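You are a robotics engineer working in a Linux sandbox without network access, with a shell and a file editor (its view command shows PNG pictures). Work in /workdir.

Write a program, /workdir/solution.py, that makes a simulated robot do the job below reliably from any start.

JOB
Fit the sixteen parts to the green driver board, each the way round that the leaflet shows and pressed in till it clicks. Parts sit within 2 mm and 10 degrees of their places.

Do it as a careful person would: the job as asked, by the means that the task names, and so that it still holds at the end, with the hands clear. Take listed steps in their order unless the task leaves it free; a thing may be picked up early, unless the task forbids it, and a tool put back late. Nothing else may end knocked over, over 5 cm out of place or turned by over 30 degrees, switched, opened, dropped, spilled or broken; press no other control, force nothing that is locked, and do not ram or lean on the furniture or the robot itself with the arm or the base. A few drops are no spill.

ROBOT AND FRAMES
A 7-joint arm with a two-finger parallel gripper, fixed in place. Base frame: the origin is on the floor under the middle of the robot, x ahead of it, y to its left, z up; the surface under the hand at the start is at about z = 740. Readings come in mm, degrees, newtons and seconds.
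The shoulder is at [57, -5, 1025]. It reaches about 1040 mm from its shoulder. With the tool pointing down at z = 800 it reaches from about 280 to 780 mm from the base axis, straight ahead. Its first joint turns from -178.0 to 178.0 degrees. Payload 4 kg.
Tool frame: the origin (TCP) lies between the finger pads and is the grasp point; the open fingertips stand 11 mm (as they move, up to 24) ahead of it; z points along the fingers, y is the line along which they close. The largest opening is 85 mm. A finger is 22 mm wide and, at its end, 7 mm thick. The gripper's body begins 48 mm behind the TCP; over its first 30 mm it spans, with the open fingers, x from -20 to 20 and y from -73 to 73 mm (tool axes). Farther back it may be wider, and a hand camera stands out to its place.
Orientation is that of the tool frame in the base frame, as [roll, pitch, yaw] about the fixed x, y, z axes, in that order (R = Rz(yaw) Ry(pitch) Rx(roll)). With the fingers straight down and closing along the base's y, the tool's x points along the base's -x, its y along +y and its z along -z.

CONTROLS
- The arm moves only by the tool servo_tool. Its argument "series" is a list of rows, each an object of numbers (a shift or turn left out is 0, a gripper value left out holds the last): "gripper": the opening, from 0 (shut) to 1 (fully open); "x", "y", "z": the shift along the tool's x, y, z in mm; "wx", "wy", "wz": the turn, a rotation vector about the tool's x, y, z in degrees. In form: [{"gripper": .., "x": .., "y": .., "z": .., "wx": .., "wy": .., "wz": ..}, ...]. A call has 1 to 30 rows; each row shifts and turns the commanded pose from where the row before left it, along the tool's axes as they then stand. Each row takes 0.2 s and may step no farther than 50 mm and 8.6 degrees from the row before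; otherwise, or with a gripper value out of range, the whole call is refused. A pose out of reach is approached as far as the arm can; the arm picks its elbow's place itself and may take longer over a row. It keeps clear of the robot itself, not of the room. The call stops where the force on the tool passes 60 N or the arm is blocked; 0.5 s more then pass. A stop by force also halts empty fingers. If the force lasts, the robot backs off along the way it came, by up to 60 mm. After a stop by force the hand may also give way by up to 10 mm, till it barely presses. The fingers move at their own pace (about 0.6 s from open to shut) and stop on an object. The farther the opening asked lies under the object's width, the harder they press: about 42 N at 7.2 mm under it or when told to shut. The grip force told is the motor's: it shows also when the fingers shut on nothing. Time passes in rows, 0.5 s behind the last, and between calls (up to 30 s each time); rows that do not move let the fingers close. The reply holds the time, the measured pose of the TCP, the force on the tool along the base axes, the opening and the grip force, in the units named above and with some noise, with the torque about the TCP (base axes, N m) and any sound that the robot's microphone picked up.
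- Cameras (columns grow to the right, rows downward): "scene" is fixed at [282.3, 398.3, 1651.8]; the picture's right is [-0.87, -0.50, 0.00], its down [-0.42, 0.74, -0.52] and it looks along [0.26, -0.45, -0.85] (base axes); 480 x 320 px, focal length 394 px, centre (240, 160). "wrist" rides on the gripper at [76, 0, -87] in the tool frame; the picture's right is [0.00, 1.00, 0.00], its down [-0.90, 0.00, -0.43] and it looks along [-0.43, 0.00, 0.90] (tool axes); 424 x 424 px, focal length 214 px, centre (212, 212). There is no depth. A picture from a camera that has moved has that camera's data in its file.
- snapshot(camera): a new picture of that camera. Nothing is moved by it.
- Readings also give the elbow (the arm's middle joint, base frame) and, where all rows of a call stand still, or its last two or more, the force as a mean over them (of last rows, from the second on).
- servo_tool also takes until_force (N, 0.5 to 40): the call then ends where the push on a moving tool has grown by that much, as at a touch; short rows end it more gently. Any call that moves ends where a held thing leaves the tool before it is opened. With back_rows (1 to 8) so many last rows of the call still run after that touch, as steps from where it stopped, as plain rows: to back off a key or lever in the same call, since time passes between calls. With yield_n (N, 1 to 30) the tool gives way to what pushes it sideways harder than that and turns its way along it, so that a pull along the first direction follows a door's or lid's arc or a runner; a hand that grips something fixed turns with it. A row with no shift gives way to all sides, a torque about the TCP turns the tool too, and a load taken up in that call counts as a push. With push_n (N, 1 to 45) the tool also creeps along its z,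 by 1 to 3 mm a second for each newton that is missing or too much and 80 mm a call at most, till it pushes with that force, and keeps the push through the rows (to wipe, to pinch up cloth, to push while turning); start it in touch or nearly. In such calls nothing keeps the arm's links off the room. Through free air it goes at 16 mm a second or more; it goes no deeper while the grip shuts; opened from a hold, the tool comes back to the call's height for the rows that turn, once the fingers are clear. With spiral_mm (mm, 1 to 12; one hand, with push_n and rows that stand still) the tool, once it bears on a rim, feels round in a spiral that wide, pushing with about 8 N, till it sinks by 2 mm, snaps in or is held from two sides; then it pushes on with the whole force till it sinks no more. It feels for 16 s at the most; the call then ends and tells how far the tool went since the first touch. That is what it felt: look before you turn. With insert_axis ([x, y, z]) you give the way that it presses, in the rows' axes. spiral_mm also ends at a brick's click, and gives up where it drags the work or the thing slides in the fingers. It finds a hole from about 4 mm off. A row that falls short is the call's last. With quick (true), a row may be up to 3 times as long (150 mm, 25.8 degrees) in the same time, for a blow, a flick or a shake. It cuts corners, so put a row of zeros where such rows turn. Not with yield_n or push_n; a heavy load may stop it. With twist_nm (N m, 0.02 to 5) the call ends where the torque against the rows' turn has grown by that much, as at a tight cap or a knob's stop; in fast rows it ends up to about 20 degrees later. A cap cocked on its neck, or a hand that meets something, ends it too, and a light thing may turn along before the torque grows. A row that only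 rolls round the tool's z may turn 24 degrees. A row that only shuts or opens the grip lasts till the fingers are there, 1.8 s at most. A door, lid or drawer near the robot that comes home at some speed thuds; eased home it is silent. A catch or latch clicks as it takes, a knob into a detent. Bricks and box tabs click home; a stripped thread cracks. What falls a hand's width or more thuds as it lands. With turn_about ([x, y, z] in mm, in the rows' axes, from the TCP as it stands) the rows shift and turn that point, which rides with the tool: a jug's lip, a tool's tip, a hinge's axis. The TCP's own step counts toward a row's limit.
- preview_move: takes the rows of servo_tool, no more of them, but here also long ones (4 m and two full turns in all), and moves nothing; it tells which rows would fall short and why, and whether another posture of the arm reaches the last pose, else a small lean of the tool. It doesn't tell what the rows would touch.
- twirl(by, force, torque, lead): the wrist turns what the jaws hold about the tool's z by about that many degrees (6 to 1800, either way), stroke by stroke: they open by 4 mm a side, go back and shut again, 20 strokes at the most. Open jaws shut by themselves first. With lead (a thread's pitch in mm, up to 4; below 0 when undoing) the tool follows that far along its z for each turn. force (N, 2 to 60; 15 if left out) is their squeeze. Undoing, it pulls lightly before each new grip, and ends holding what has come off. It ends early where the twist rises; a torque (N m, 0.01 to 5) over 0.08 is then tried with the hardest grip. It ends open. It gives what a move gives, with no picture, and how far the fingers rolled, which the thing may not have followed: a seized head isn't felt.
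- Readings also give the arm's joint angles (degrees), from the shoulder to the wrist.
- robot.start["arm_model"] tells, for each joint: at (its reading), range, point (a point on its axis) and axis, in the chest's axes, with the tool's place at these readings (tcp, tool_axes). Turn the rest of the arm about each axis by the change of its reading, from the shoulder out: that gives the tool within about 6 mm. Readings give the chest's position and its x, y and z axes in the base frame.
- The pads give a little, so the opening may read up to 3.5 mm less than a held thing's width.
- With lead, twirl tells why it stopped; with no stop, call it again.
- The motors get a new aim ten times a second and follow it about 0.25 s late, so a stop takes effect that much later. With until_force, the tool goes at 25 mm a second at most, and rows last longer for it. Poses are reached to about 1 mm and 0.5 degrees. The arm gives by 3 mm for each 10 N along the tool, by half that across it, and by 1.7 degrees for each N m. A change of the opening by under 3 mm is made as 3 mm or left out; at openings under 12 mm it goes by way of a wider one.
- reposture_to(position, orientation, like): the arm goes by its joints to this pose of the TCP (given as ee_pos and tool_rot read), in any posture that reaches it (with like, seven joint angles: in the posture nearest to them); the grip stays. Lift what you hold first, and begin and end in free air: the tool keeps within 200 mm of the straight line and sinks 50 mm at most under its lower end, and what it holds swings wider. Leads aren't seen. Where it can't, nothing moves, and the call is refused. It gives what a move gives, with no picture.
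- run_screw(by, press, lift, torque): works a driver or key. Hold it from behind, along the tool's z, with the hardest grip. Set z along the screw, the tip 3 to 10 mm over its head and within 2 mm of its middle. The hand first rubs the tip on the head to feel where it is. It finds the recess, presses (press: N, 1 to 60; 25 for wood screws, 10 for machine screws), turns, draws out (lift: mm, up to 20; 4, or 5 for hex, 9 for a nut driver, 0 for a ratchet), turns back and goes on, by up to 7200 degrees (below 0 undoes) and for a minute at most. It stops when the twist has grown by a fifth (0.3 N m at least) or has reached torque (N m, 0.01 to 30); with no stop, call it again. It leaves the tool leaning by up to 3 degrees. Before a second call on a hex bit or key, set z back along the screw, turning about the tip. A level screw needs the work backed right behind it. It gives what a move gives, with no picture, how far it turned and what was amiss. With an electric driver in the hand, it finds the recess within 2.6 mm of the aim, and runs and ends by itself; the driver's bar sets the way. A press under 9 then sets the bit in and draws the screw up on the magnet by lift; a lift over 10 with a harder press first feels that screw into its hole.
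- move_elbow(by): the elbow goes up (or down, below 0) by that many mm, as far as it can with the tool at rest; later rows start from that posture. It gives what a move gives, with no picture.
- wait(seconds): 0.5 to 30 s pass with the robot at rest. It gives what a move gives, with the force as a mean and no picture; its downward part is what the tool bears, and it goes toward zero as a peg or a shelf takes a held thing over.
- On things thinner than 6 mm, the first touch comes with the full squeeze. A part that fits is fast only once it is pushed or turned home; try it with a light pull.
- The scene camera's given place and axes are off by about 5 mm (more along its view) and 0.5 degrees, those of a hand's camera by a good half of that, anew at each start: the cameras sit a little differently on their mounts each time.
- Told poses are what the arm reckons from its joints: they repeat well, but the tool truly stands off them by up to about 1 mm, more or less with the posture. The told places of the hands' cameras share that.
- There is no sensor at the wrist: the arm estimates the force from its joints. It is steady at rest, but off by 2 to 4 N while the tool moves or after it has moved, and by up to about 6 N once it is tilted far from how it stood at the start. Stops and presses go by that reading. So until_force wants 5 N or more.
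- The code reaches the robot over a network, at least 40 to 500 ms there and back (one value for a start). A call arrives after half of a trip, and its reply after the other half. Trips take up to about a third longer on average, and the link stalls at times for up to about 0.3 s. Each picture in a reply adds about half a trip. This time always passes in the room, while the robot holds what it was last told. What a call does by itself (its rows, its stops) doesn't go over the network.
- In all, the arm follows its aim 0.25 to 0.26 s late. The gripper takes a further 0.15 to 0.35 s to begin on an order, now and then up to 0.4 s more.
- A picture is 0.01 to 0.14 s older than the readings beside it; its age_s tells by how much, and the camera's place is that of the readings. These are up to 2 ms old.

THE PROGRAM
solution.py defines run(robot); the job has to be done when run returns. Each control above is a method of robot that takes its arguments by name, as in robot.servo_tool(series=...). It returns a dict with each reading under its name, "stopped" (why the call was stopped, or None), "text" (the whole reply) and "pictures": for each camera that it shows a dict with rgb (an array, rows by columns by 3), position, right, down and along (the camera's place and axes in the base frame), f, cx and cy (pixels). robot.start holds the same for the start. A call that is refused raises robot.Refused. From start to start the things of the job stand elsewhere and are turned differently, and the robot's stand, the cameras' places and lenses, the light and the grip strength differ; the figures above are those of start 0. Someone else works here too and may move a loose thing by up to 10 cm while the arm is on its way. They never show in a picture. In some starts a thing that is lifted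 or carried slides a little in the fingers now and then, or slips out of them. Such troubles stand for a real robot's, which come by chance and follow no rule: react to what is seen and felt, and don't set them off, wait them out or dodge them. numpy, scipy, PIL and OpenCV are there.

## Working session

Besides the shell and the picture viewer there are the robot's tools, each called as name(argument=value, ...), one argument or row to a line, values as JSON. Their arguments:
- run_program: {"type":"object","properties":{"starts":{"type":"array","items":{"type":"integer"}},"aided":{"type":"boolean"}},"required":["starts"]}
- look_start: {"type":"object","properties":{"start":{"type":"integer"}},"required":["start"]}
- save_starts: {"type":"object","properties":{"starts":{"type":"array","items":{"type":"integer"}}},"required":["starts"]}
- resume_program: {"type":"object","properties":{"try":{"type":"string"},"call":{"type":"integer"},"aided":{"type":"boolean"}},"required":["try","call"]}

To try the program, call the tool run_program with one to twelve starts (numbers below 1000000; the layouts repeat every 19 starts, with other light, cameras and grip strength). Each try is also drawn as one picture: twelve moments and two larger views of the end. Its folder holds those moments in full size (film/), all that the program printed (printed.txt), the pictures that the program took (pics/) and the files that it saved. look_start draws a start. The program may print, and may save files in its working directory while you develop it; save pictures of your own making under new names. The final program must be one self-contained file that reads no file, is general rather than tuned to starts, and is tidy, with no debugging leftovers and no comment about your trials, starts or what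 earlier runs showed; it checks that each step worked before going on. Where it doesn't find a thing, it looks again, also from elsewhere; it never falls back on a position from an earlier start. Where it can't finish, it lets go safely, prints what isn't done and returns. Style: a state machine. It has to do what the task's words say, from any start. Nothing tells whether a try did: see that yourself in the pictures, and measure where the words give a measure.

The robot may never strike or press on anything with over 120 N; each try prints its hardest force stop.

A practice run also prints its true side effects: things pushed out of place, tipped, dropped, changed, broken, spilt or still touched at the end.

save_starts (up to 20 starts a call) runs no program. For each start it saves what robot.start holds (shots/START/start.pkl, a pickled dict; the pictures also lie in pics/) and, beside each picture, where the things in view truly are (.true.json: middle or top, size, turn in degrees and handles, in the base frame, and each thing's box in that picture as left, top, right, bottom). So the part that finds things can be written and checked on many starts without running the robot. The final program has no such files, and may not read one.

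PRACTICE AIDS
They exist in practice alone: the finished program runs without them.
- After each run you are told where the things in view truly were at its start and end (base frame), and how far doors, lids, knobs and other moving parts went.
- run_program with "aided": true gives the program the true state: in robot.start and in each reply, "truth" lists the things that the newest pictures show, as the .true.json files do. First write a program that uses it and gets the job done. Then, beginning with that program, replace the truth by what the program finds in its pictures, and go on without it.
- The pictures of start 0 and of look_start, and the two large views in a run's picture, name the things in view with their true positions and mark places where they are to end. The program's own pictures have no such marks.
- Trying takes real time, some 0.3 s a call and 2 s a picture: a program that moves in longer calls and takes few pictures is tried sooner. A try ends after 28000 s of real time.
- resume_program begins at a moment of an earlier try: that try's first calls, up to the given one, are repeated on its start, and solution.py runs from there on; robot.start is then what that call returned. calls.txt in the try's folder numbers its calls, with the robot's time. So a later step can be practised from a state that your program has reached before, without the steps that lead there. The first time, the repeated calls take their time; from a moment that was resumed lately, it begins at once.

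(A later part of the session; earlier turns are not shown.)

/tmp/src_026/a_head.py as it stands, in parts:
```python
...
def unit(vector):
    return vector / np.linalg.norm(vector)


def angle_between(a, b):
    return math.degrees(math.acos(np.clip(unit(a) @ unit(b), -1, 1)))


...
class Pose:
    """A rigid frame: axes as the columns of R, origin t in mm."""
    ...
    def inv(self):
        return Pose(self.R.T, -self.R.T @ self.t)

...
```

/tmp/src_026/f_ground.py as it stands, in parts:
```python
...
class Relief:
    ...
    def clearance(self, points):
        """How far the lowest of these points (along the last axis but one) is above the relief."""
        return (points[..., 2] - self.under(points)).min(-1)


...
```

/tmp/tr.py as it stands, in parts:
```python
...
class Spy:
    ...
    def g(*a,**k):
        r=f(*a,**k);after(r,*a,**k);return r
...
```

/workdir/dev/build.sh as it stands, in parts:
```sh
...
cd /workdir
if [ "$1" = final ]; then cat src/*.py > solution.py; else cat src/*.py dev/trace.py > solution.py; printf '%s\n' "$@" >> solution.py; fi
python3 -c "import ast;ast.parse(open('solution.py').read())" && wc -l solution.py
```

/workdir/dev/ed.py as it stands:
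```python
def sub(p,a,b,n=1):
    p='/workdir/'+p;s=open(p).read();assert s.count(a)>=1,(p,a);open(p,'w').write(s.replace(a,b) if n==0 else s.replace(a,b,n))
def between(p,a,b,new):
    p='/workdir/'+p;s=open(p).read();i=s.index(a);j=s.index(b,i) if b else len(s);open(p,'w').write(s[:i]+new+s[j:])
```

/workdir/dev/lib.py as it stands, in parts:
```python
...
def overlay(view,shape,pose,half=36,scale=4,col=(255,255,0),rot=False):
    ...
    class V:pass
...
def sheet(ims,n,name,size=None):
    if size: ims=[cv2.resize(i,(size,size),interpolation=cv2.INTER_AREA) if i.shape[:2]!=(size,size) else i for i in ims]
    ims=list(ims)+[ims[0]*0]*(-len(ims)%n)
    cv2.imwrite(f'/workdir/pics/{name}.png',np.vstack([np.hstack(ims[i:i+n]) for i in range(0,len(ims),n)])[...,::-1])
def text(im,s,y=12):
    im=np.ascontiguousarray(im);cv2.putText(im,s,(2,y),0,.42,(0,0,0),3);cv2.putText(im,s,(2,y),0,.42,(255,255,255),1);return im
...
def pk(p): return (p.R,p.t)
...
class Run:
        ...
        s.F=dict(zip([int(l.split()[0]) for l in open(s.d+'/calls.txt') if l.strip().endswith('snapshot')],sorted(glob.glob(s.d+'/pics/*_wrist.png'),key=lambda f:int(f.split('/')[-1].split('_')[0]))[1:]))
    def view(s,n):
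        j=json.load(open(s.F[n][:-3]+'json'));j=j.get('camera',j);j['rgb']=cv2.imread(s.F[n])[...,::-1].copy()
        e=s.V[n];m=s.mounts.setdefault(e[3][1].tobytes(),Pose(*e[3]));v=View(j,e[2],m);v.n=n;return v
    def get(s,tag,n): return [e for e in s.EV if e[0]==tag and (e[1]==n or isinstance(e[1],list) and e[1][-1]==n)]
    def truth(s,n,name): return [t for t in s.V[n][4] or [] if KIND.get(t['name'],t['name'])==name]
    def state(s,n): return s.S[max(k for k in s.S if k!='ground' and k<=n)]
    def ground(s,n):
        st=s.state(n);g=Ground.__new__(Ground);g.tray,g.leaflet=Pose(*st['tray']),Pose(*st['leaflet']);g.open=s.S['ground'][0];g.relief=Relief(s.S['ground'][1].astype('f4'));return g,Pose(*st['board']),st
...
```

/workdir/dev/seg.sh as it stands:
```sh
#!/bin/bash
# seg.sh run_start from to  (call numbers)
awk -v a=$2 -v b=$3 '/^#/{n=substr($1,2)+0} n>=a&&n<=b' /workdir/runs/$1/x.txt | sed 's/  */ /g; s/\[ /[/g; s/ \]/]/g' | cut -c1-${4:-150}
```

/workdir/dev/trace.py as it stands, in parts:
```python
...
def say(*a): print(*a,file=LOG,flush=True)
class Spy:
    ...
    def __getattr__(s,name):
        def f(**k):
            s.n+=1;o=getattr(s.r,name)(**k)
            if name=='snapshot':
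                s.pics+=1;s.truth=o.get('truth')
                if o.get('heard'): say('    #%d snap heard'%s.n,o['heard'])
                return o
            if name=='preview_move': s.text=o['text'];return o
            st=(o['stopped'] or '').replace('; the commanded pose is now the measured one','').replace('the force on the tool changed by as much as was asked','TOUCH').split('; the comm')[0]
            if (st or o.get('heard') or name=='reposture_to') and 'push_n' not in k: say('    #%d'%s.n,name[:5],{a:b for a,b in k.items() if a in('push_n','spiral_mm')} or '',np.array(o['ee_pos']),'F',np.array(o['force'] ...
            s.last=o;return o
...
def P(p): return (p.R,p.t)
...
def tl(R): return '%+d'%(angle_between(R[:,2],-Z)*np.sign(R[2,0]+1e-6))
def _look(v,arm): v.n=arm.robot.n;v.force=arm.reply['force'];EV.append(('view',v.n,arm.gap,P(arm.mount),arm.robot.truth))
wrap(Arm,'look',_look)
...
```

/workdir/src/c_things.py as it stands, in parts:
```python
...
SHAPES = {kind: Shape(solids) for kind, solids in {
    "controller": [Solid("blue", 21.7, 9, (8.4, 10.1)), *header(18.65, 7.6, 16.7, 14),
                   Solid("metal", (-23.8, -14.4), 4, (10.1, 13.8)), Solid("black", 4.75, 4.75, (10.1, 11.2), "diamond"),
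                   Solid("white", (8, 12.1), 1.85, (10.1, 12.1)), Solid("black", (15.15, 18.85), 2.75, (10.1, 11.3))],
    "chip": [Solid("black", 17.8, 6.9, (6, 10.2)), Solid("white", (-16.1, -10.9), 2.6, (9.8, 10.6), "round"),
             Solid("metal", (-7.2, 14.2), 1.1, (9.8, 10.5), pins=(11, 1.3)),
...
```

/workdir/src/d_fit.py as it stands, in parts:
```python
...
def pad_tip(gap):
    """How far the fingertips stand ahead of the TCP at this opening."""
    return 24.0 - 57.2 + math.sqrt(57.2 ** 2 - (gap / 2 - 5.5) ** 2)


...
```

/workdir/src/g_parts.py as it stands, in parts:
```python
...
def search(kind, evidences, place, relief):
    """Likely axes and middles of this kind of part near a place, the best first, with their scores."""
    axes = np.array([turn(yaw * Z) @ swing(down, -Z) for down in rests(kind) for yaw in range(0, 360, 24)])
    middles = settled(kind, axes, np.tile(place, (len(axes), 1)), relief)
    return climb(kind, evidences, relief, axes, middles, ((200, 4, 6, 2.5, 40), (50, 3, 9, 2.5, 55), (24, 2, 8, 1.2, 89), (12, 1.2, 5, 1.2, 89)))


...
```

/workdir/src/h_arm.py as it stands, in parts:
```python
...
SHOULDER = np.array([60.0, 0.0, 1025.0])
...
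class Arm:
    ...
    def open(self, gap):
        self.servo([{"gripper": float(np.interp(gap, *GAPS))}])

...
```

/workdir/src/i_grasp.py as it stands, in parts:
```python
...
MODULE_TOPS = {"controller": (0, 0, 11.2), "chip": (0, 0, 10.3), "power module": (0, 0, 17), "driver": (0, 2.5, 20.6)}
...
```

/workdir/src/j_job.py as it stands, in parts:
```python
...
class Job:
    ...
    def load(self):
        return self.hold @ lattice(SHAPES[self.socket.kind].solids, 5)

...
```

```bash
cd /workdir && grep -n "red fuse', 13" runs/028_start12/x.txt | head -3 | cut -c1-40; a=$(grep -m1 "red fuse', 13" runs/028_start12/x.txt | cut -d' ' -f1 | tr -d '#'); dev/seg.sh 028_start12 $a $((a+215)) 120 | grep -v "local\|cannot" | head -90
```

```text
463:#1025 t1581 INSPECT ('red fuse', 13)
487:#1064 t1653 SEEK ('red fuse', 13)
490:#1075 t1661 INSPECT ('red fuse', 13)
#1025 t1581 CHOOSE 
#1025 t1581 INSPECT ('red fuse', 13)
 study red fuse 2 [538.8 -262.3 751.3] tilt88 sup627 mis0.16 lead0.87 so1.00
 study red fuse 3 [538.8 -262.2 751.3] tilt88 sup641 mis0.14 lead0.80 so1.00
#1037 t1606 PICK 
 grasp 9.3 w18.8 s5.0 tilt+51
 #1041 seen [-0.3 0.2 0.] sup558 mis0.15
#1047 t1621 WEIGH 
 #1049 hand [2.6 -0.5 -1.2] [2. 1.3 -1.9] gap 19.2
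#1049 t1621 CARRY 
 #1053 hand [1. -0.3 1.2] [1.9 0.3 -2.2] gap 19.2
 offset [1. -3.1 28.6] [-0.7 -0.1 0.5]
#1053 t1630 ALIGN 
 #1055 hand [1.2 -0.4 1.4] [2.1 0.3 -2.4] gap 19.2
 offset [0.1 0.2 3.9] [0.2 0. -0.1]
#1056 t1634 INSERT 
 #1058 bear 5 [-0.1 -0.1] depth -0.4/-2.2 [-0.4 0.1 -0.1] F [2.6 0.6 4.7] g19.2 
 #1059 bear 8 [-0.4 0.7] depth 0.6/-1.3 [-0.2 0.3 -0.1] F [1.9 0.9 8.6] g19.2 
 #1060 bear 15 [-0.2 0.9] depth 0.8/-1.1 [-0.5 0.4 -0.1] F [1.4 1.3 15.7] g19.2 
 #1061 bear 24 [0.1 2.6] depth 1.9/0.0 [-0.5 0.3 -0.3] F [1.8 -0. 23.5] g19.2 
 #1062 bear 31 [1.8 7.9] depth 5.9/4.1 [0.1 -0.1 0.1] F [0.1 -8.1 30.6] g13.4 
 #1063 bear 3 [0.7 -2.] depth 8.9/7.1 [-0.7 0.2 -0.1] F [2.4 -0.6 2.5] g0.0 stopped in row 5: the held thing left th
#1063 t1651 LOST 
#1064 t1653 SEEK ('red fuse', 13)
 spotted [('red fu', [508, 25, 768])]
#1075 t1661 CHOOSE 
#1075 t1661 INSPECT ('red fuse', 13)
 study red fuse 2 [507.7 23.7 768.4] tilt88 sup381 mis0.58 lead0.35 so1.00
 study red fuse 3 [507.8 23.7 768.3] tilt88 sup307 mis0.44 lead1.00 so0.99
 study red fuse 4 [507.9 23.7 768.2] tilt88 sup254 mis0.47 lead1.00 so0.93
 study red fuse 5 [507.9 23.7 768.2] tilt88 sup339 mis0.41 lead1.00 so0.94
 study red fuse 6 [507.9 23.6 768.1] tilt87 sup297 mis0.39 lead1.00 so0.95
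#1097 t1696 PICK 
 grasp None
 rough None
#1097 t1696 DRAG 
#1097 t1696 INSPECT ('red fuse', 13)
 #1105 repos [596.2 23. 901.2] F [-0.7 -1.8 -0.1] gap 84.8 
 study red fuse 2 [508. 23.7 768.] tilt88 sup419 mis0.28 lead0.93 so1.00
 study red fuse 3 [508. 23.6 768.] tilt88 sup304 mis0.28 lead1.00 so0.85
 study red fuse 4 [508. 23.7 768.1] tilt88 sup298 mis0.25 lead1.00 so0.88
#1118 t1736 PICK 
 grasp None
 rough None
#1118 t1736 DRAG 
#1118 t1736 INSPECT ('red fuse', 13)
 #1125 repos [577.9 -16.3 902.4] F [-0.3 2.6 0.5] gap 84.8 
 study red fuse 2 [508. 23.9 768.3] tilt88 sup112 mis0.29 lead0.47 so0.84
 study red fuse 3 [508. 23.9 768.5] tilt87 sup208 mis0.27 lead1.00 so0.89
#1137 t1773 PICK 
 grasp None
 rough None
#1137 t1773 DRAG 
#1137 t1773 INSPECT ('red fuse', 13)
 study red fuse 2 [508. 23.8 768.6] tilt85 sup281 mis0.26 lead0.31 so0.92
 study red fuse 3 [508. 23.7 768.6] tilt85 sup274 mis0.29 lead1.00 so0.95
 study red fuse 4 [507.9 23.7 768.4] tilt87 sup245 mis0.29 lead1.00 so0.96
 study red fuse 5 [507.9 23.7 768.4] tilt87 sup232 mis0.32 lead1.00 so0.93
 study red fuse 6 [507.9 23.7 768.4] tilt87 sup259 mis0.29 lead1.00 so0.94
#1160 t1826 PICK 
 grasp None
 rough None
#1160 t1826 DRAG 
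#1160 t1826 INSPECT ('red fuse', 13)
 study red fuse 2 [508. 23.6 768.9] tilt86 sup270 mis0.49 lead1.00 so0.94
 study red fuse 3 [508. 23.5 767.9] tilt88 sup236 mis0.41 lead1.00 so0.96
 study red fuse 4 [508.1 23.6 768.] tilt87 sup288 mis0.39 lead1.00 so0.97
 study red fuse 5 [508. 23.6 768.] tilt87 sup291 mis0.37 lead1.00 so0.95
 study red fuse 6 [508. 23.6 768.] tilt88 sup252 mis0.33 lead1.00 so0.96
#1180 t1864 PICK 
 grasp None
 rough None
#1180 t1864 DRAG 
#1180 t1864 INSPECT ('red fuse', 13)
 study red fuse 2 [508. 23.6 768.1] tilt88 sup363 mis0.30 lead0.92 so1.00
 study red fuse 3 [508. 23.6 768.1] tilt88 sup303 mis0.38 lead1.00 so0.95
 study red fuse 4 [508. 23.6 768.2] tilt87 sup317 mis0.34 lead0.98 so0.96
 study red fuse 5 [508. 23.6 768.1] tilt88 sup281 mis0.30 lead1.00 so0.97
 study red fuse 6 [508. 23.6 768.1] tilt88 sup316 mis0.30 lead1.00 so0.97
#1205 t1920 PICK 
 grasp None
 rough None
#1205 t1920 DRAG 
#1205 t1920 INSPECT ('red fuse', 13)
 study red fuse 2 [508. 23.5 767.8] tilt88 sup314 mis0.46 lead0.95 so1.00
 study red fuse 3 [508. 23.6 767.9] tilt88 sup312 mis0.38 lead0.96 so1.00
 study red fuse 4 [507.9 23.6 768.] tilt88 sup282 mis0.40 lead1.00 so0.95
 study red fuse 5 [508. 23.6 768.] tilt88 sup362 mis0.36 lead0.99 so0.96
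 study red fuse 6 [507.9 23.6 767.9] tilt88 sup355 mis0.33 lead1.00 so0.96
#1226 t1953 PICK 
```

```bash
cd /workdir && cat > dev/ins.py <<'EOF'
import re,glob,sys,collections
import numpy as np
rows=collections.defaultdict(list)
for f in sorted(sum((glob.glob(f'runs/{r}_start*/x.txt') for r in sys.argv[1:]),[])):
    cur=None
    for l in open(f):
        m=re.match(r"#\d+ t\d+ INSPECT \('([a-z ]+)'",l)
        if m: kind=m[1]
        m=re.search(r"grasp .* w([\d.]+) .*tilt(\S+)",l)
        if m: g=f'w{float(m[1]):.0f}t{m[2]}'
        if re.match(r'#\d+ t\d+ INSERT',l): cur=[f.split('/')[1][-2:].lstrip('t')+l.split()[0],g];rows[kind].append(cur)
        m=re.search(r'bear (\d+) .*depth (\S+)/(\S+)',l)
        if m and m[1] in('8','15','24','31'): cur.append(m[3]+('*' if 'snap' in l else ''))
        elif m and 'snap' in l: cur.append('*'+m[1])
        m=re.search(r'bear (6|22) height (\S+)',l)
        if m: cur.append(('h'+m[2] if m[1]=='6' else '')+('P*' if 'snap' in l else ''))
for k,r in rows.items():
    bad=[x for x in r if not any('*' in y and 'P' not in y for y in x)]
    good=[x for x in r if x not in bad]
    print(k,len(r),'gripped clicks',len(good),'at stage',collections.Counter(len(x)-2 for x in good),'d8 %.1f'%np.mean([float(x[2].rstrip('*')) for x in good if x[2][0]!='*'] or [0]),'pre %s'%np.round(np.percentile([float(x[-2]) for x in good if len(x)>3 and '*' not in x[-2]] or [0],[0,50,100]),1))
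    for x in bad: print('    ',' '.join(x))
EOF
python3 dev/ins.py 028
```

```text
controller 6 gripped clicks 1 at stage Counter({3: 1}) d8 0.8 pre [0.9 0.9 0.9]
     12#92 w18t-37 1.8 3.6 4.3 h2.8 P*
     14#94 w18t+7 1.6 1.7 3.9 h3.0 P*
     17#83 w18t+14 1.5 2.3 3.7 h1.7 P*
     3#80 w18t+14 1.3 1.5 3.2 h2.8 
     5#102 w18t+0 -0.8 0.8 3.9 h2.2 P*
chip 6 gripped clicks 0 at stage Counter() d8 0.0 pre [0. 0. 0.]
     12#154 w16t+24 0.8 2.1 2.2 h5.9
     14#154 w36t+36 2.9 3.7 3.7 h3.4 P*
     15#128 w16t-36 1.5 2.8 3.0 h4.6 P*
     17#179 w16t+0 0.8 1.7 3.1 h3.3 P*
     3#206 w16t+0 0.7 1.8 3.7 h2.1 P*
     5#158 w36t+15 1.0 1.1 2.9 h3.6 P*
capacitor 7 gripped clicks 5 at stage Counter({2: 5}) d8 0.6 pre [-0.6  1.   1.5]
     3#263 w16t+45 1.3 1.4 1.5
     3#277 w16t+45 1.5 1.9 2.0 4.8 h4.4  h3.8 P*
power module 6 gripped clicks 2 at stage Counter({3: 2}) d8 0.0 pre [-0.5  0.4  1.3]
     14#303 w20t-29 1.1 3.0 4.0 h2.5 P*
     15#314 w20t+7 1.8 3.6 4.9 h1.9 P*
     17#301 w20t-1 2.4 3.9 3.9 h3.0 P*
     3#342 w42t-19 2.0 3.7 5.6 h2.6 P*
driver 24 gripped clicks 3 at stage Counter({3: 3}) d8 5.1 pre [4.1 5.3 6.5]
     12#597 w15t+2 3.8 4.1 4.2 h2.5 P*
     12#652 w15t+0 2.8 2.9 3.1 h2.6 P*
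     12#702 w15t-1 4.1 4.2 4.2 h2.0 P*
     12#763 w15t+0 4.6 4.6 4.7 h2.0 P*
     14#368 w15t+0 4.5 4.7 4.7 h1.7 P*
     14#487 w15t-1 4.3 4.4 4.4 h1.5 P*
     14#540 w20t-1 3.5 3.6 3.6 h1.8 P*
     14#659 w15t+0 4.3 4.4 4.5 h1.5 P*
     15#380 w15t-8 4.2 4.2 4.3 h1.8 P*
     15#431 w15t+0 4.4 4.4 4.5 h1.6 P*
     15#595 w15t+0 4.3 4.5 4.5 h1.7 P*
     15#712 w15t+0 5.0 5.1 5.2 h1.2 P*
     17#348 w15t+0 3.7 3.8 3.9 h2.2 P*
     17#397 w20t+9 4.3 4.3 4.4 h1.8 P*
     17#452 w15t-1 3.9 4.0 4.1 h2.2 P*
     17#503 w20t+1 3.5 3.5 3.6 h2.1 P*
     3#392 w15t+0 4.2 4.3 4.3 h1.7 P*
     3#439 w15t+1 3.6 3.7 3.7 h2.0 P*
     3#532 w15t+7 4.5 4.6 4.7 h1.6 P*
     5#425 w15t+0 4.7 4.8 4.9 h1.4 P*
     5#521 w15t+0 4.9 4.9 5.0 h1.5 P*
plug 31 gripped clicks 23 at stage Counter({3: 12, 2: 7, 5: 2, 4: 2}) d8 0.9 pre [-17.6   2.2   3.7]
     14#709 w16t+0 1.0 1.0 1.3
     14#764 w13t+1 0.5 0.7 0.9
     14#826 w13t+0 1.1 0.9 1.1
     15#804 w16t+0 1.1 1.2 1.5
     3#585 w16t+0 1.7 1.9 2.1 2.5
     3#840 w16t+0 0.3 0.3 0.4
     5#628 w13t-1 1.6 1.7 2.0 2.3 h4.7 
     5#734 w13t+0 0.5 0.4 0.8
yellow fuse 6 gripped clicks 6 at stage Counter({3: 4, 2: 2}) d8 0.8 pre [0.3 2.2 3. ]
red fuse 7 gripped clicks 5 at stage Counter({3: 3, 2: 2}) d8 0.6 pre [-0.5  1.6  3.1]
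     12#1056 w19t+51 -1.3 -1.1 0.0 4.1
     14#975 w19t+51 0.7 0.8 2.4 2.7 h-11.1
relay 15 gripped clicks 12 at stage Counter({3: 11, 2: 1}) d8 0.7 pre [-0.2  2.6  3.8]
     14#1151 w28t+15 -0.4 1.2 1.3
     3#1130 w12t+0 1.0 1.1 1.2
     5#988 w12t-8 1.1 1.2 1.4
```

```bash
cd /workdir && for s in 17 5 3 12 15 14; do echo -n "$s: "; awk '/^#/{c[$3]++}END{for(k in c)if(k!~/CHOOSE|WEIGH|LEAVE|REVIEW|RELEASE/)printf "%s:%d ",tolower(k),c[k];print ""}' runs/028_start$s/x.txt; done; grep -h -B3 " LOST" runs/028_start*/x.txt | grep -v "^--" | sed 's/  */ /g' | cut -c1-130; for s in 17; do a=$(grep -m1 "red fuse', 13" runs/028_start$s/x.txt | cut -d' ' -f1 | tr -d '#'); dev/seg.sh 028_start$s $a $((a+135)) 110 | grep -v "local\|cannot\|study\|INSPECT"; done
```

```text
17: put_aside:1 seek:3 stage:1 carry:16 inspect:23 pick:20 insert:16 align:16 verify:23 survey:1 press:7 
5: put_aside:1 stage:1 carry:16 inspect:18 pick:18 insert:18 align:18 verify:21 survey:1 press:5 
3: put_aside:1 stage:7 carry:18 inspect:28 pick:26 insert:20 align:20 verify:25 survey:1 press:8 
12: put_aside:1 seek:17 drag:23 stage:1 carry:16 inspect:53 pick:41 insert:16 align:16 verify:21 survey:1 lost:1 press:6 
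15: seek:2 put_aside:3 stage:3 carry:17 inspect:23 pick:22 insert:17 align:18 verify:22 survey:1 press:6 
14: stage:6 carry:17 inspect:23 pick:23 insert:21 align:21 verify:25 survey:1 press:8 
 #1061 bear 24 [0.1 2.6] depth 1.9/0.0 [-0.5 0.3 -0.3] F [ 1.8 -0. 23.5] g19.2 
 #1062 bear 31 [1.8 7.9] depth 5.9/4.1 [ 0.1 -0.1 0.1] F [ 0.1 -8.1 30.6] g13.4 
 #1063 bear 3 [ 0.7 -2. ] depth 8.9/7.1 [-0.7 0.2 -0.1] F [ 2.4 -0.6 2.5] g0.0 stopped in row 5: the held thing left th
#1063 t1651 LOST 
#732 t1156 CHOOSE 
 #748 repos [574.2 -222.1 893.7] F [-1.8 0.8 -0.1] gap 85.1 
#755 t1205 PICK 
 grasp 8.9 w18.8 s5.0 tilt+50
 #758 seen [0.3 0.3 0.] sup531 mis0.18
 #762 servo [647.7 -209.6 778.8] F [0.6 3.7 1.] gap 0.0 stopped in row 1: the held thing left the tool 
 spotted [('red fu', [705, -169, 758])]
#778 t1237 CHOOSE 
#788 t1251 PICK 
 grasp None
 rough 8.4 w26.0 tilt+0
 #795 seen [0.1 0. -0.] sup635 mis0.12
#808 t1281 CHOOSE 
#808 t1281 SEEK ('red fuse', 13)
 spotted [('red fu', [635, -514, 750])]
#820 t1302 CHOOSE 
#828 t1314 CHOOSE 
#828 t1314 SEEK ('red fuse', 13)
#840 t1346 CHOOSE 
#840 t1346 SEEK ('red fuse', 13)
 board 14 [0.3 -0.9 0.1] [0.1 0.1 -0.] mis0.15
 spotted [('red fu', [816, 16, 751])]
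```

```bash
cd /workdir && sed -n '70,100p' dev/lib.py; cat > dev/r2.py <<'EOF'
exec(open('dev/lib.py').read())
ims=[]
for d in sys.argv[2:]:
  for dd in sorted(glob.glob(f'runs/{d}*')):
    R=Run(dd[5:]);H=[e for e in R.EV if e[0]=='hand' and sys.argv[1] in e[2]]
    last=None
    for i,e in enumerate(H):
        nxt=H[i+1] if i+1<len(H) else None
        if nxt and np.allclose(nxt[4][1],e[4][1]): continue
        v=R.view(e[1]);g=v.tool@Pose(*e[4]);p=Pose(*e[3]);t=R.truth(e[1],e[2],p@SHAPES[e[2]].middle) if 0 else None
        h=Pose(*e[4]);im=overlay(v,SHAPES[e[2]],p,30,4)
        ims.append(text(im,f'{dd[-2:]}#{e[1]} w{v.gap:.0f} a{angle_between(h.R[:,2],-Z):.0f} '+str(np.round(v.tool.R.T@(p@SHAPES[e[2]].middle-g@SHAPES[e[2]].middle),1))))
sheet(ims[:24],6,'r2')
EOF
python3 dev/r2.py fuse 028
```

```text
    def get(s,tag,n): return [e for e in s.EV if e[0]==tag and (e[1]==n or isinstance(e[1],list) and e[1][-1]==n)]
    def truth(s,n,name): return [t for t in s.V[n][4] or [] if KIND.get(t['name'],t['name'])==name]
    def state(s,n): return s.S[max(k for k in s.S if k!='ground' and k<=n)]
    def ground(s,n):
        st=s.state(n);g=Ground.__new__(Ground);g.tray,g.leaflet=Pose(*st['tray']),Pose(*st['leaflet']);g.open=s.S['ground'][0];g.relief=Relief(s.S['ground'][1].astype('f4'));return g,Pose(*st['board']),st
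def oddsim(e,mat):
    o=e.odds(e.levels[MATERIALS.index(mat)]);return np.dstack([np.clip(-o*110,0,255),np.clip(o*110,0,255),0*o]).astype('u1')Traceback (most recent call last):
  File "/workdir/dev/r2.py", line 10, in <module>
    v=R.view(e[1]);g=v.tool@Pose(*e[4]);p=Pose(*e[3]);t=R.truth(e[1],e[2],p@SHAPES[e[2]].middle) if 0 else None
  File "<string>", line 68, in view
KeyError: 716
```

View /workdir/pics/r2.png

```text
The path /workdir/pics/r2.png does not exist. Please provide a valid path.
```

```bash
cd /workdir && d=runs/028_start12; grep -c snapshot $d/calls.txt; ls $d/pics/*_wrist.png | wc -l; ls $d/pics | sort -n | tail -4; tail -3 $d/calls.txt; wc -l $d/calls.txt; grep -n snapshot $d/calls.txt | sed -n 170,172p; python3 -c "
import pickle
E,S=pickle.load(open('$d/ev.pkl','rb'));V=[e[1] for e in E if e[0]=='view'];print(len(V),V[168:173],V[-3:])"; for s in 17 3; do grep -c snapshot runs/028_start$s/calls.txt; ls runs/028_start$s/pics/*_wrist.png | wc -l; done;  ls $d/pics | sort -n | head -12 | tr '\n' ' '; cat $d/pics/$(ls $d/pics | sort -n | sed -n 5p) | head -c 600
```

```text
636
637
1990_wrist.json
1990_wrist.png
1994_wrist.json
1994_wrist.png
1919 2916.9 s snapshot
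1920 2921.0 s servo_tool
1921 2921.8 s servo_tool
1921 runs/028_start12/calls.txt
448:448 672.2 s snapshot
451:451 676.3 s snapshot
455:455 689.2 s snapshot
439 [759, 774, 784, 787, 791] [1912, 1915, 1919]
274
275
304
305
000_scene.json 000_scene.png 000_wrist.json 000_wrist.png 004_wrist.json 004_wrist.png 005_wrist.json 005_wrist.png 008_wrist.json 008_wrist.png 012_wrist.json 012_wrist.png {"position": [551.1, -329.7, 999.3], "right": [0.001, -1.0, -0.0002], "down": [-0.9023, -0.001, 0.431], "along": [-0.431, -0.0003, -0.9023], "f": 214.4, "cx": 212.0, "cy": 212.0, "age_s": 0.108}
```

```bash
cd /workdir && python3 - <<'EOF'
import pickle,glob
for d in sorted(glob.glob('runs/028*')):
    E,S=pickle.load(open(d+'/ev.pkl','rb'));V=[e[1] for e in E if e[0]=='view'];L=open(d+'/calls.txt').read().split('\n');C={int(l.split()[0]) for l in L if l.endswith('snapshot')}
    bad=[n for n in V if n not in C];print(d,len(V),len(C),bad[:5],[l for l in L if l and not l.endswith(('snapshot','servo_tool','preview_move','reposture_to'))][:3])
EOF
```

```text
runs/028_start12 439 636 [] []
runs/028_start14 220 309 [] []
runs/028_start15 235 267 [] []
runs/028_start17 208 274 [242, 247, 284, 291, 295] []
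runs/028_start3 249 304 [1052, 1065, 1075, 1082, 1090] []
runs/028_start5 193 293 [] []
```

```bash
cd /workdir && sed -n 228,243p runs/028_start17/calls.txt | tr '\n' ';'; dev/seg.sh 028_start17 215 250 | cut -c1-170 | head -12; python3 - <<'EOF'
exec(open('dev/ed.py').read())
sub('dev/lib.py',"    def view(s,n):\n","""        C=sorted(s.F);F={};off=0;keys=sorted(s.V)
        for i,n in enumerate(keys):
            off=min(range(off,off+4),key=lambda o:sum(k-o not in s.F or k-o+1 in s.F for k in keys[i:i+6])+3*(n-o not in s.F));F[n]=s.F.get(n-off)
        s.F=F
    def view(s,n):
""")
EOF
python3 dev/r2.py fuse 028
```

```text
228 377.1 s snapshot;229 377.4 s preview_move;230 377.5 s preview_move;231 377.7 s preview_move;232 377.8 s preview_move;233 378.7 s servo_tool;234 380.1 s servo_tool;235 380.8 s preview_move;236 387.4 s servo_tool;237 390.0 s servo_tool;238 390.2 s snapshot;239 390.4 s snapshot;240 392.9 s servo_tool;241 393.1 s snapshot;242 394.6 s servo_tool;243 394.8 s snapshot;#217 t355 PICK 
 grasp 5.6 w15.6 s5.0 tilt+44
 #221 seen [0.5 0.6 0.] sup787 mis0.32
#227 t376 WEIGH 
 #228 hand [-0.6 -0. 0.3] [-10.2 0.1 -10.6] gap 15.6
#228 t376 CARRY 
 cannot [559.6 -230.2 807.5] +44 [-67.1 51.4 -37.8 120.2 -159.4 15.9 -147.6] -> [648.8 62.2 829.8] -45 row 5, 6, 7, 8, 9, 10, 11, 12, 13, 14 (row 5: j
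 cannot [559.6 -230.2 807.5] +44 [-67.1 51.4 -37.8 120.2 -159.4 15.9 -147.6] -> [648.8 62.2 829.8] -45 row 4, 5, 6, 7, 8, 9, 10, 11, 12, 13, 14 (row 4
 cannot [559.6 -230.2 807.5] +44 [-67.1 51.4 -37.8 120.2 -159.4 15.9 -147.6] -> [648.8 62.2 829.8] -45 row 4, 5, 6, 7, 8, 9, 10, 11, 12, 13, 14 (row 4
 cannot [559.6 -230.2 807.5] +44 [-67.1 51.4 -37.8 120.2 -159.4 15.9 -147.6] -> [648.8 62.2 829.8] -45 row 4, 5, 6, 7, 8, 9, 10, 11, 12, 13, 14 (row 4
 #242 hand [0.1 0. 0.1] [-4.8 -0.1 -5.5] gap 15.6
 local [0.2 0.4 0.1] [0.1 0. -0.2] n7 mis0.10Traceback (most recent call last):
  File "/workdir/dev/r2.py", line 10, in <module>
    v=R.view(e[1]);g=v.tool@Pose(*e[4]);p=Pose(*e[3]);t=R.truth(e[1],e[2],p@SHAPES[e[2]].middle) if 0 else None
  File "<string>", line 72, in view
TypeError: 'NoneType' object is not subscriptable
```

View /workdir/pics/r2.png

```text
The path /workdir/pics/r2.png does not exist. Please provide a valid path.
```

```bash
cd /workdir && for s in 14 15 5; do ls runs/028_start$s/pics/*_wrist.png | wc -l; done; python3 - <<'EOF'
exec(open('dev/ed.py').read())
sub('dev/trace.py',"s.n+=1;o=getattr(s.r,name)(**k)","""try: o=getattr(s.r,name)(**k)
            except s.Refused as e: say('    REFUSED',name,str(e)[:90]);raise
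            s.n+=1""")
sub('dev/trace.py',"P(arm.mount),arm.robot.truth))","P(arm.mount),arm.robot.truth,v.told.t))")
sub('dev/lib.py',"        s.F=F\n","""        if len(s.V[keys[0]])>5:
            fs=sorted(glob.glob(s.d+'/pics/*_wrist.json'),key=lambda f:int(f.split('/')[-1].split('_')[0]));K=collections.defaultdict(list)
            for f in fs: K[tuple(json.load(open(f))['position'])].append(f)
            F={n:min(K[tuple(s.V[n][5])] or ['/0_x.json'],key=lambda f:abs(int(f.split('/')[-1].split('_')[0])-n*1.03))[:-4]+'png' for n in keys}
        s.F=F
""")
sub('dev/r2.py',"        v=R.view","        if not R.F[e[1]]: print('no pic',dd,e[1]);continue\n        v=R.view")
EOF
python3 dev/r2.py fuse 028
```

```text
310
268
294
no pic runs/028_start3 1035
```

View /workdir/pics/r2.png

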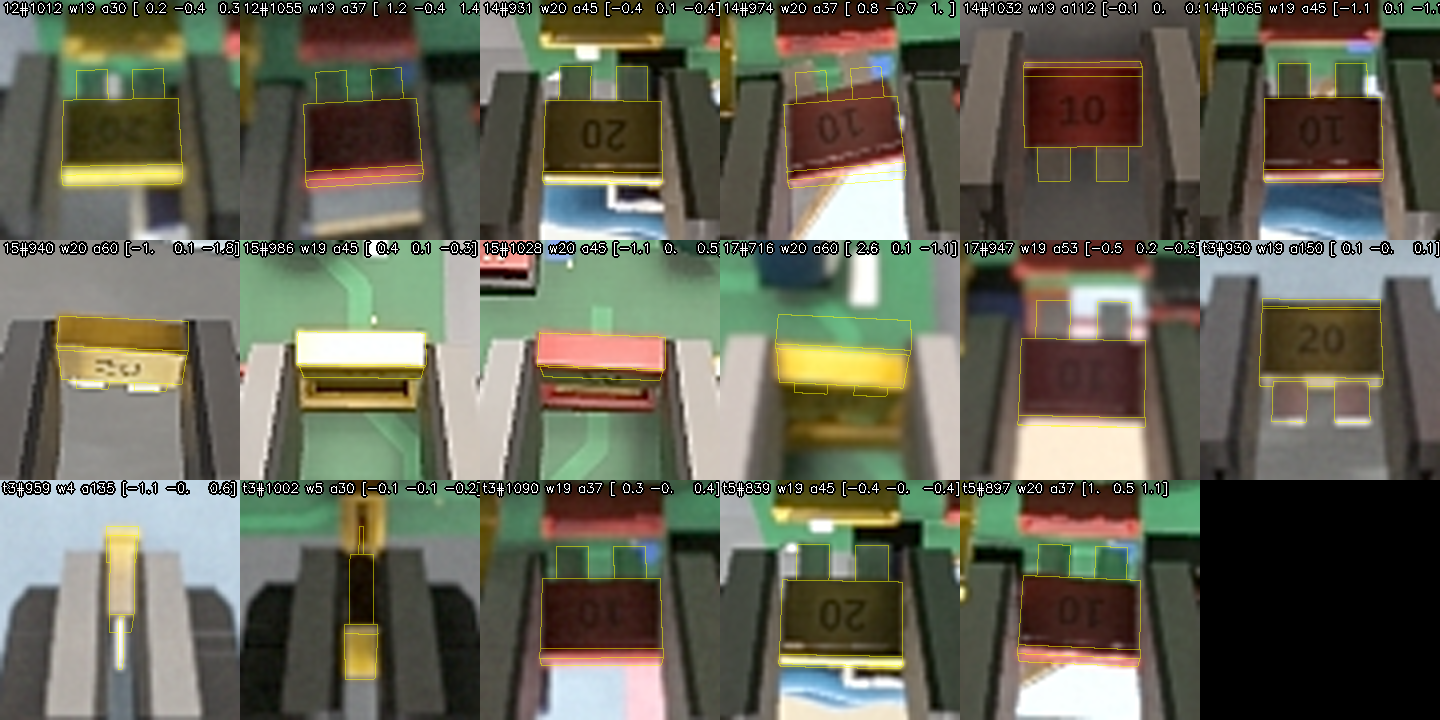

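```bash
cd /workdir && cat > dev/r3.py <<'EOF'
exec(open('dev/lib.py').read())
for dd in sorted(glob.glob('runs/028*')):
    R=Run(dd[5:]);H=[e for e in R.EV if e[0]=='hand' and 'fuse' in e[2]];last=None
    for e in H:
        if last is not None and np.allclose(last,e[4][1]): continue
        last=e[4][1];h=Pose(*e[4]);c=h.inv()@np.array([[11,0,pad_tip(19)],[-11,0,pad_tip(19)]]);c=c[np.abs(c[:,1]).argmin()]
        pk_=[x for x in R.EV if x[0]=='pick' and x[1][-1]<e[1]][-1];p=Pose(*pk_[3]);g=R.ground(e[1])[0];t=[x for x in R.truth(pk_[1][-1],e[2])]
        s=np.sign(p.R[2,1]);print(dd[-2:],e[1],e[2][:3],'a%d'%angle_between(h.R[:,2],-Z),'corner y %.1f z %.1f'%(c[1]*s,c[2]),'clear %.1f'%g.relief.clearance(p@SHAPES[e[2]].tips),'z %.1f'%(p@SHAPES[e[2]].middle)[2],'gap',R.V[e[1]][2],p@SHAPES[e[2]].middle-t[0]['centre'] if t else '')
EOF
python3 dev/r3.py; dev/seg.sh 028_start14 945 990 110 | grep -v "local\|cannot\|INSPECT"
```

```text
12 1006 yel a29 corner y -3.2 z 13.5 clear 1.0 z 743.1 gap 19.2 
12 1049 red a37 corner y -2.5 z 18.3 clear -0.0 z 751.4 gap 19.2 [ 0.53 -0.07  0.35]
14 926 yel a45 corner y -3.1 z 17.9 clear 0.6 z 757.8 gap 19.5 
14 967 red a37 corner y -3.0 z 18.1 clear 0.5 z 757.8 gap 19.5 [ 0.14 -0.72  0.82]
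14 1029 red a112 corner y -2.1 z 7.3 clear 23.7 z 766.0 gap 18.7 [ 0.52 -0.38  0.95]
14 1060 red a44 corner y -3.3 z 17.9 clear 0.7 z 742.8 gap 19.1 [ 0.67 -1.11  0.79]
15 940 yel a59 corner y -3.3 z 17.4 clear 0.8 z 751.9 gap 19.9 
15 979 yel a45 corner y -3.2 z 17.8 clear 0.6 z 742.7 gap 19.3 
15 1022 red a44 corner y -3.2 z 18.0 clear 0.8 z 757.5 gap 19.6 [-0.3   0.2   0.51]
17 709 yel a59 corner y -2.1 z 20.5 clear -0.5 z 756.8 gap 19.6 
17 941 red a52 corner y -2.9 z 20.3 clear -0.0 z 742.2 gap 19.1 [-0.82  0.68  0.24]
t3 927 yel a149 corner y -3.8 z 7.7 clear 0.5 z 750.7 gap 18.8 
t3 955 yel a134 corner y -0.0 z 1.2 clear -0.2 z 758.4 gap 4.5 [ 0.11 -0.09  0.37]
t3 996 yel a30 corner y 0.0 z 17.3 clear -0.1 z 758.3 gap 5.6 [ 0.14 -0.3  -0.68]
t3 1035 red a44 corner y -2.9 z 17.1 clear 0.4 z 751.6 gap 19.6 [-0.03  0.22  0.57]
t3 1082 red a37 corner y -2.7 z 18.0 clear 0.1 z 751.3 gap 19.3 [-0.07 -0.49  0.34]
t5 833 yel a45 corner y -3.0 z 17.5 clear 0.4 z 751.6 gap 19.2 
t5 884 red a37 corner y -2.7 z 18.4 clear 0.2 z 757.6 gap 19.5 [1.08 0.43 0.55]
#954 t1755 PICK 
 grasp 9.1 w18.8 s5.0 tilt+51
 #959 seen [0. -0.1 0.] sup685 mis0.08
#965 t1780 WEIGH 
 #967 hand [2.5 -0. -1.3] [-0.2 0.5 -0.] gap 19.5
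#967 t1780 CARRY 
 #970 hand [-0.1 0.2 -0.] [1.3 -0.5 -2.9] gap 19.5
 offset [0.8 3.4 30.6] [1. -3. 1.3]
#970 t1788 ALIGN 
 #972 hand [1.4 -0.8 1.7] [2.9 0.5 -2.9] gap 19.5
 offset [1.2 -0.1 1.7] [-0.8 -1.3 -0.8]
 #974 hand [0.8 -0.7 1.] [2.9 0.1 -3.] gap 19.5
 offset [0.4 0.3 5.] [0.4 -0.2 -0.1]
#975 t1795 INSERT 
 #977 bear 5 [-1.3 -1.] depth 2.1/0.7 [-0.3 1. 0.2] F [1.2 -1.4 4.4] g19.5 tip2.9 
 #978 bear 8 [-1.6 -0.9] depth 2.0/0.7 [0.1 1.2 0.2] F [0.4 -2.4 8.6] g19.5 tip2.9 
 #979 bear 15 [-1.9 -0.7] depth 2.2/0.8 [0.3 1.3 0.] F [2.2 -3.6 15.1] g19.5 tip2.9 
 #980 bear 24 [-1.4 -0.7] depth 3.7/2.4 [0.5 1.6 -0.1] F [3.8 -4. 23.7] g19.5 tip2.9 
 #981 bear 31 [-1.5 -0.7] depth 4.0/2.7 [0.9 1.8 -0.1] F [5.3 -4.5 30.4] g19.5 tip2.9 
 #982 bear 3 [-2.8 -0.7] depth 2.4/1.1 [-0.2 1.2 0.3] F [-0.2 -0.8 2.1] g19.5 tip2.9 
#982 t1816 RELEASE 
#986 t1823 VERIFY 
 #988 seen [-0.7 -1. -1.9] [-8.8 2.9 1.2] sup-676 mis0.36
#988 t1824 PRESS 
 #992 bear 6 height -11.1 F [1.4 -0.9 5.9] g0.0 tip2.9 
 #993 bear 3 height -13.1 F [3.4 -0.6 3.3] g0.0 
```

```bash
cd /workdir && cat > dev/r4.py <<'EOF'
exec(open('dev/lib.py').read())
import re
D=[]
for dd in sorted(sum((glob.glob(f'runs/{r}_*') for r in sys.argv[1:]),[])):
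    R=Run(dd[5:]);O=[e for e in R.EV if e[0]=='offset'];cur=None
    for l in open(dd+'/x.txt'):
        m=re.match(r'#(\d+) t\d+ INSERT',l)
        if m:
            o=[e for e in O if e[1]<=int(m[1])][-1];cur=dict(run=dd[-2:],n=int(m[1]),kind=o[2],mouth=Pose(*o[5]),tool=Pose(*o[6]),B=Pose(*R.state(int(m[1]))['board']),st={},miss=o[4]);D.append(cur)
        m=re.search(r'bear (\d+) \[(.*?)\] depth (\S+)/(\S+) .* F \[(.*?)\]',l)
        if m: cur['st'][int(m[1])]=(np.array(m[2].split(),float),float(m[4]),np.array(m[5].split(),float),'snap' in l,'tip' in l)
pickle.dump([{**d,'mouth':pk(d['mouth']),'tool':pk(d['tool']),'B':pk(d['B'])} for d in D],open('/tmp/ins.pkl','wb'))
ok=[];bad=[]
for d in D:
    s=d['st'];good=any(v[3] for v in s.values()) or d['kind'] in MODULE_TOPS and s[24][1]>2
    if 15 in s and not s[15][3] and not s[8][3] and d['kind']!='driver': (ok if good else bad).append((round(s[15][1]-s[5][1],1),round(s[15][1]-s[8][1],1),s[15][1],d['kind'][:2]))
print('ok',*['%.1f/%.1f/%.1f%s'%x for x in sorted(ok)[:22]]);print('bad',*['%.1f/%.1f/%.1f%s'%x for x in sorted(bad)])
A=[];Yv=[]
for d in D:
    s=d['st']
    if 24 in s and not s[24][3] and s[24][1]>0.3:
        r=d['tool'].t-SHOULDER;rad=unit(r*(1,1,0));ax=np.array([rad,np.cross(Z,rad)])
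        F=ax@d['B'].R@(s[24][2]-s[3][2]*0);x=ax@d['mouth'].R@np.r_[s[24][0]-s[5][0],0];lean=ax@d['tool'].R[:,2]
        A.append([1,np.linalg.norm(r[:2])/100-5,*lean]);Yv.append([*F,*x])
A,Yv=np.array(A),np.array(Yv);c=np.linalg.lstsq(A,Yv,rcond=None)[0];print(len(A),'rows: 1,radius,lean_r,lean_t; cols: Fr Ft xr xt\n',c,'res',(Yv-A@c).std(0))
EOF
python3 dev/r4.py 028
```

```text
ok -0.2/0.1/1.1ch 0.1/0.1/-17.6pl 0.5/0.1/1.7co 0.6/0.1/2.2pl 0.7/0.1/2.6pl 0.7/0.3/1.4re 0.8/0.1/0.5re 0.8/0.3/-0.5po 1.0/0.2/2.8pl 1.1/0.0/2.0pl 1.1/0.2/2.1pl 1.2/0.1/0.9co 1.3/0.4/1.3po 1.7/0.2/1.3pl 1.7/0.8/2.3co 1.8/0.4/2.6pl 1.8/0.6/1.8pl 1.8/0.8/2.6re 1.9/0.9/1.7ch 2.0/0.2/1.5co 2.1/0.8/2.3re 2.1/1.1/1.8ch
bad 0.0/0.0/0.3pl 0.1/0.0/1.0pl 0.1/0.1/0.8re 0.3/-0.2/0.9pl 0.3/-0.1/0.4pl 0.3/0.2/0.7pl 0.5/0.1/1.2pl 0.5/0.1/1.7pl 0.7/0.1/1.2re 1.1/0.2/-1.1re 1.2/0.1/1.1re 1.2/0.4/1.9ca 1.4/0.2/1.9pl 1.8/0.1/1.4ca 3.2/1.6/1.2re
54 rows: 1,radius,lean_r,lean_t; cols: Fr Ft xr xt
 [[-6.52  0.04  0.15  0.01]
 [-1.46 -0.42  0.16  0.  ]
 [-1.8  -2.2  -0.15 -0.12]
 [-2.57 -2.27 -0.37  0.33]] res [1.94 1.37 0.41 0.19]
```

```bash
cd /workdir && cat > dev/r5.py <<'EOF'
exec(open('dev/lib.py').read())
np.set_printoptions(precision=1)
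D=pickle.load(open('/tmp/ins.pkl','rb'))
for i,d in enumerate(D):
    s=d['st'];good=any(v[3] for v in s.values())
    if d['kind'] in('plug','relay') and (not good or d['miss']):
        M=Pose(*d['mouth']);T=Pose(*d['tool']);rad=unit((T.t-SHOULDER)*(1,1,0))
        print(d['run'],d['n'],d['kind'][:2],'OK ' if good else 'bad','out',(M.R.T@rad)[:2],'toolx',(M.R.T@T.R[:,0])[:2],*[f"|{k}:{s[k][0]}{s[k][1]}" for k in(5,8,24,3) if k in s],'tip' if s[8][4] else '')
for k in('plug','relay'):
    G=[d for d in D if d['kind']==k and any(v[3] for v in d['st'].values())]
    o=np.array([d['st'][3][0] for d in G]);print(k,'final offsets mean',o.mean(0),'sd',o.std(0))
    t=np.array([Pose(*d['tool']).R.T@Pose(*d['mouth']).R@np.r_[d['st'][3][0],0] for d in G]);print('  in tool',t.mean(0),t.std(0))
    t=np.array([Pose(*d['mouth']).R@np.r_[d['st'][3][0],0] for d in G]);print('  in base',t.mean(0),t.std(0))
EOF
python3 dev/r5.py
```

```text
14 709 pl bad out [-1.  -0.1] toolx [-0. -1.] |5:[-1.1  1.5]0.9 |8:[-1.1  1.4]1.0 |24:[-1.1  1.3]1.3 |3:[-1.   1.3]1.3 
14 722 pl OK  out [-1.  -0.1] toolx [-0. -1.] |5:[-0.2  1.5]1.0 |8:[-0.4  1.3]1.9 |3:[-0.1  1.4]5.8 
14 764 pl bad out [-1.  -0.1] toolx [-1. -0.] |5:[-1.5 -0.6]0.4 |8:[-1.6 -0.5]0.5 |24:[-1.6 -0.4]0.9 |3:[-1.5 -0.4]0.9 
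14 781 pl OK  out [-1.  -0.1] toolx [-1.  0.] |5:[ 0.7 -0.5]0.8 |8:[ 0.1 -0.5]1.9 |3:[-0.6 -0.5]5.8 
14 826 pl bad out [-1.  -0.1] toolx [-1. -0.] |5:[-0.7  0.2]0.6 |8:[-0.4  0.2]1.1 |24:[-0.2 -0.1]1.1 |3:[-0.2 -0.1]1.2 
14 842 pl OK  out [-1.  -0.1] toolx [-1. -0.] |5:[0.7 0. ]0.9 |8:[ 0.1 -0.2]2.4 |3:[-0.  -0.2]6.1 
14 1151 re bad out [-1.  -0.1] toolx [ 0. -1.] |5:[-1.8 -0.1]-2.0 |8:[-1.4 -0.3]-0.4 |24:[-0.8 -0.5]1.3 |3:[-1.7 -0.2]-2.1 tip
14 1166 re OK  out [-1.  -0.1] toolx [-0. -1.] |5:[-0.4  0.1]-0.9 |8:[ 0.4 -0.1]2.4 |3:[-0.8  0.4]3.3 tip
15 804 pl bad out [-1. -0.] toolx [0. 1.] |5:[-1.2 -0.3]0.7 |8:[-1.3 -0.3]1.1 |24:[-1.2 -0.3]1.5 |3:[-1.1 -0.2]1.5 
15 818 pl OK  out [-1. -0.] toolx [0. 1.] |5:[ 0.8 -0. ]0.3 |8:[ 0.1 -0.1]2.1 |3:[-0.3 -0.2]6.1 
t3 585 pl bad out [-1.  -0.2] toolx [-0.  1.] |5:[-0.4  0.2]0.5 |8:[-1.   0.3]1.7 |24:[-1.1  0.2]2.1 |3:[-0.7  0.2]2.5 
t3 840 pl bad out [-1.  -0.2] toolx [ 0. -1.] |5:[-0.3 -0.1]0.3 |8:[-0.8 -0.1]0.3 |24:[-1.1 -0.2]0.4 |3:[-0.4 -0.1]0.3 
t3 855 pl OK  out [-1.  -0.2] toolx [-0. -1.] |5:[ 0.9 -0. ]0.2 |8:[0.4 1.9]1.7 |24:[-0.2  1.7]6.6 |3:[-0.1  1.7]6.5 
t3 1130 re bad out [-1.  -0.1] toolx [-1.  0.] |5:[-0.4 -0.1]-0.1 |8:[-0.4 -0. ]1.0 |24:[-0.5 -0. ]1.2 |3:[-0.5 -0. ]1.1 
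t3 1141 re OK  out [-1.  -0.1] toolx [-1.  0.] |5:[1.1 0.4]-0.1 |8:[0.9 0.3]1.3 |24:[-0.   0.5]5.7 |3:[-0.   0.5]5.7 
t5 628 pl bad out [-1.   0.2] toolx [-1. -0.] |5:[ 0.3 -0.2]1.2 |8:[ 0.  -0.1]1.6 |24:[0.1 0.2]2.0 |3:[0.8 0.2]2.1 
t5 734 pl bad out [-1.   0.3] toolx [-1. -0.] |5:[-0.6  0.4]0.1 |8:[-0.5  0.3]0.5 |24:[-0.5  0.1]0.8 |3:[-0.3  0. ]0.4 
t5 747 pl OK  out [-1.   0.3] toolx [-1.  0.] |5:[0.8 0. ]-0.1 |8:[ 1.1 -0. ]0.9 |24:[ 0.7 -0.2]6.0 |3:[ 0.7 -0.1]5.8 
t5 988 re bad out [-0.9  0.3] toolx [-1.  0.] |5:[-0.  -0.3]0.5 |8:[-0.3 -0.3]1.1 |24:[-0.1 -0.2]1.4 |3:[-0.1 -0.2]1.3 
t5 1002 re OK  out [-0.9  0.3] toolx [-1.  0.] |5:[ 1.1 -0.3]0.4 |8:[ 1.1 -0.4]1.3 |24:[ 0.6 -0.2]6.0 |3:[ 0.7 -0.2]6.0 
plug final offsets mean [0.  0.2] sd [0.7 0.6]
  in tool [ 0.2 -0.  -0. ] [0.8 0.5 0.2]
  in base [ 0.5 -0.   0. ] [0.6 0.7 0. ]
relay final offsets mean [0.3 0. ] sd [0.9 0.3]
  in tool [0.1 0.1 0. ] [0.6 0.8 0.1]
  in base [ 0.6 -0.1  0. ] [0.7 0.3 0. ]
```

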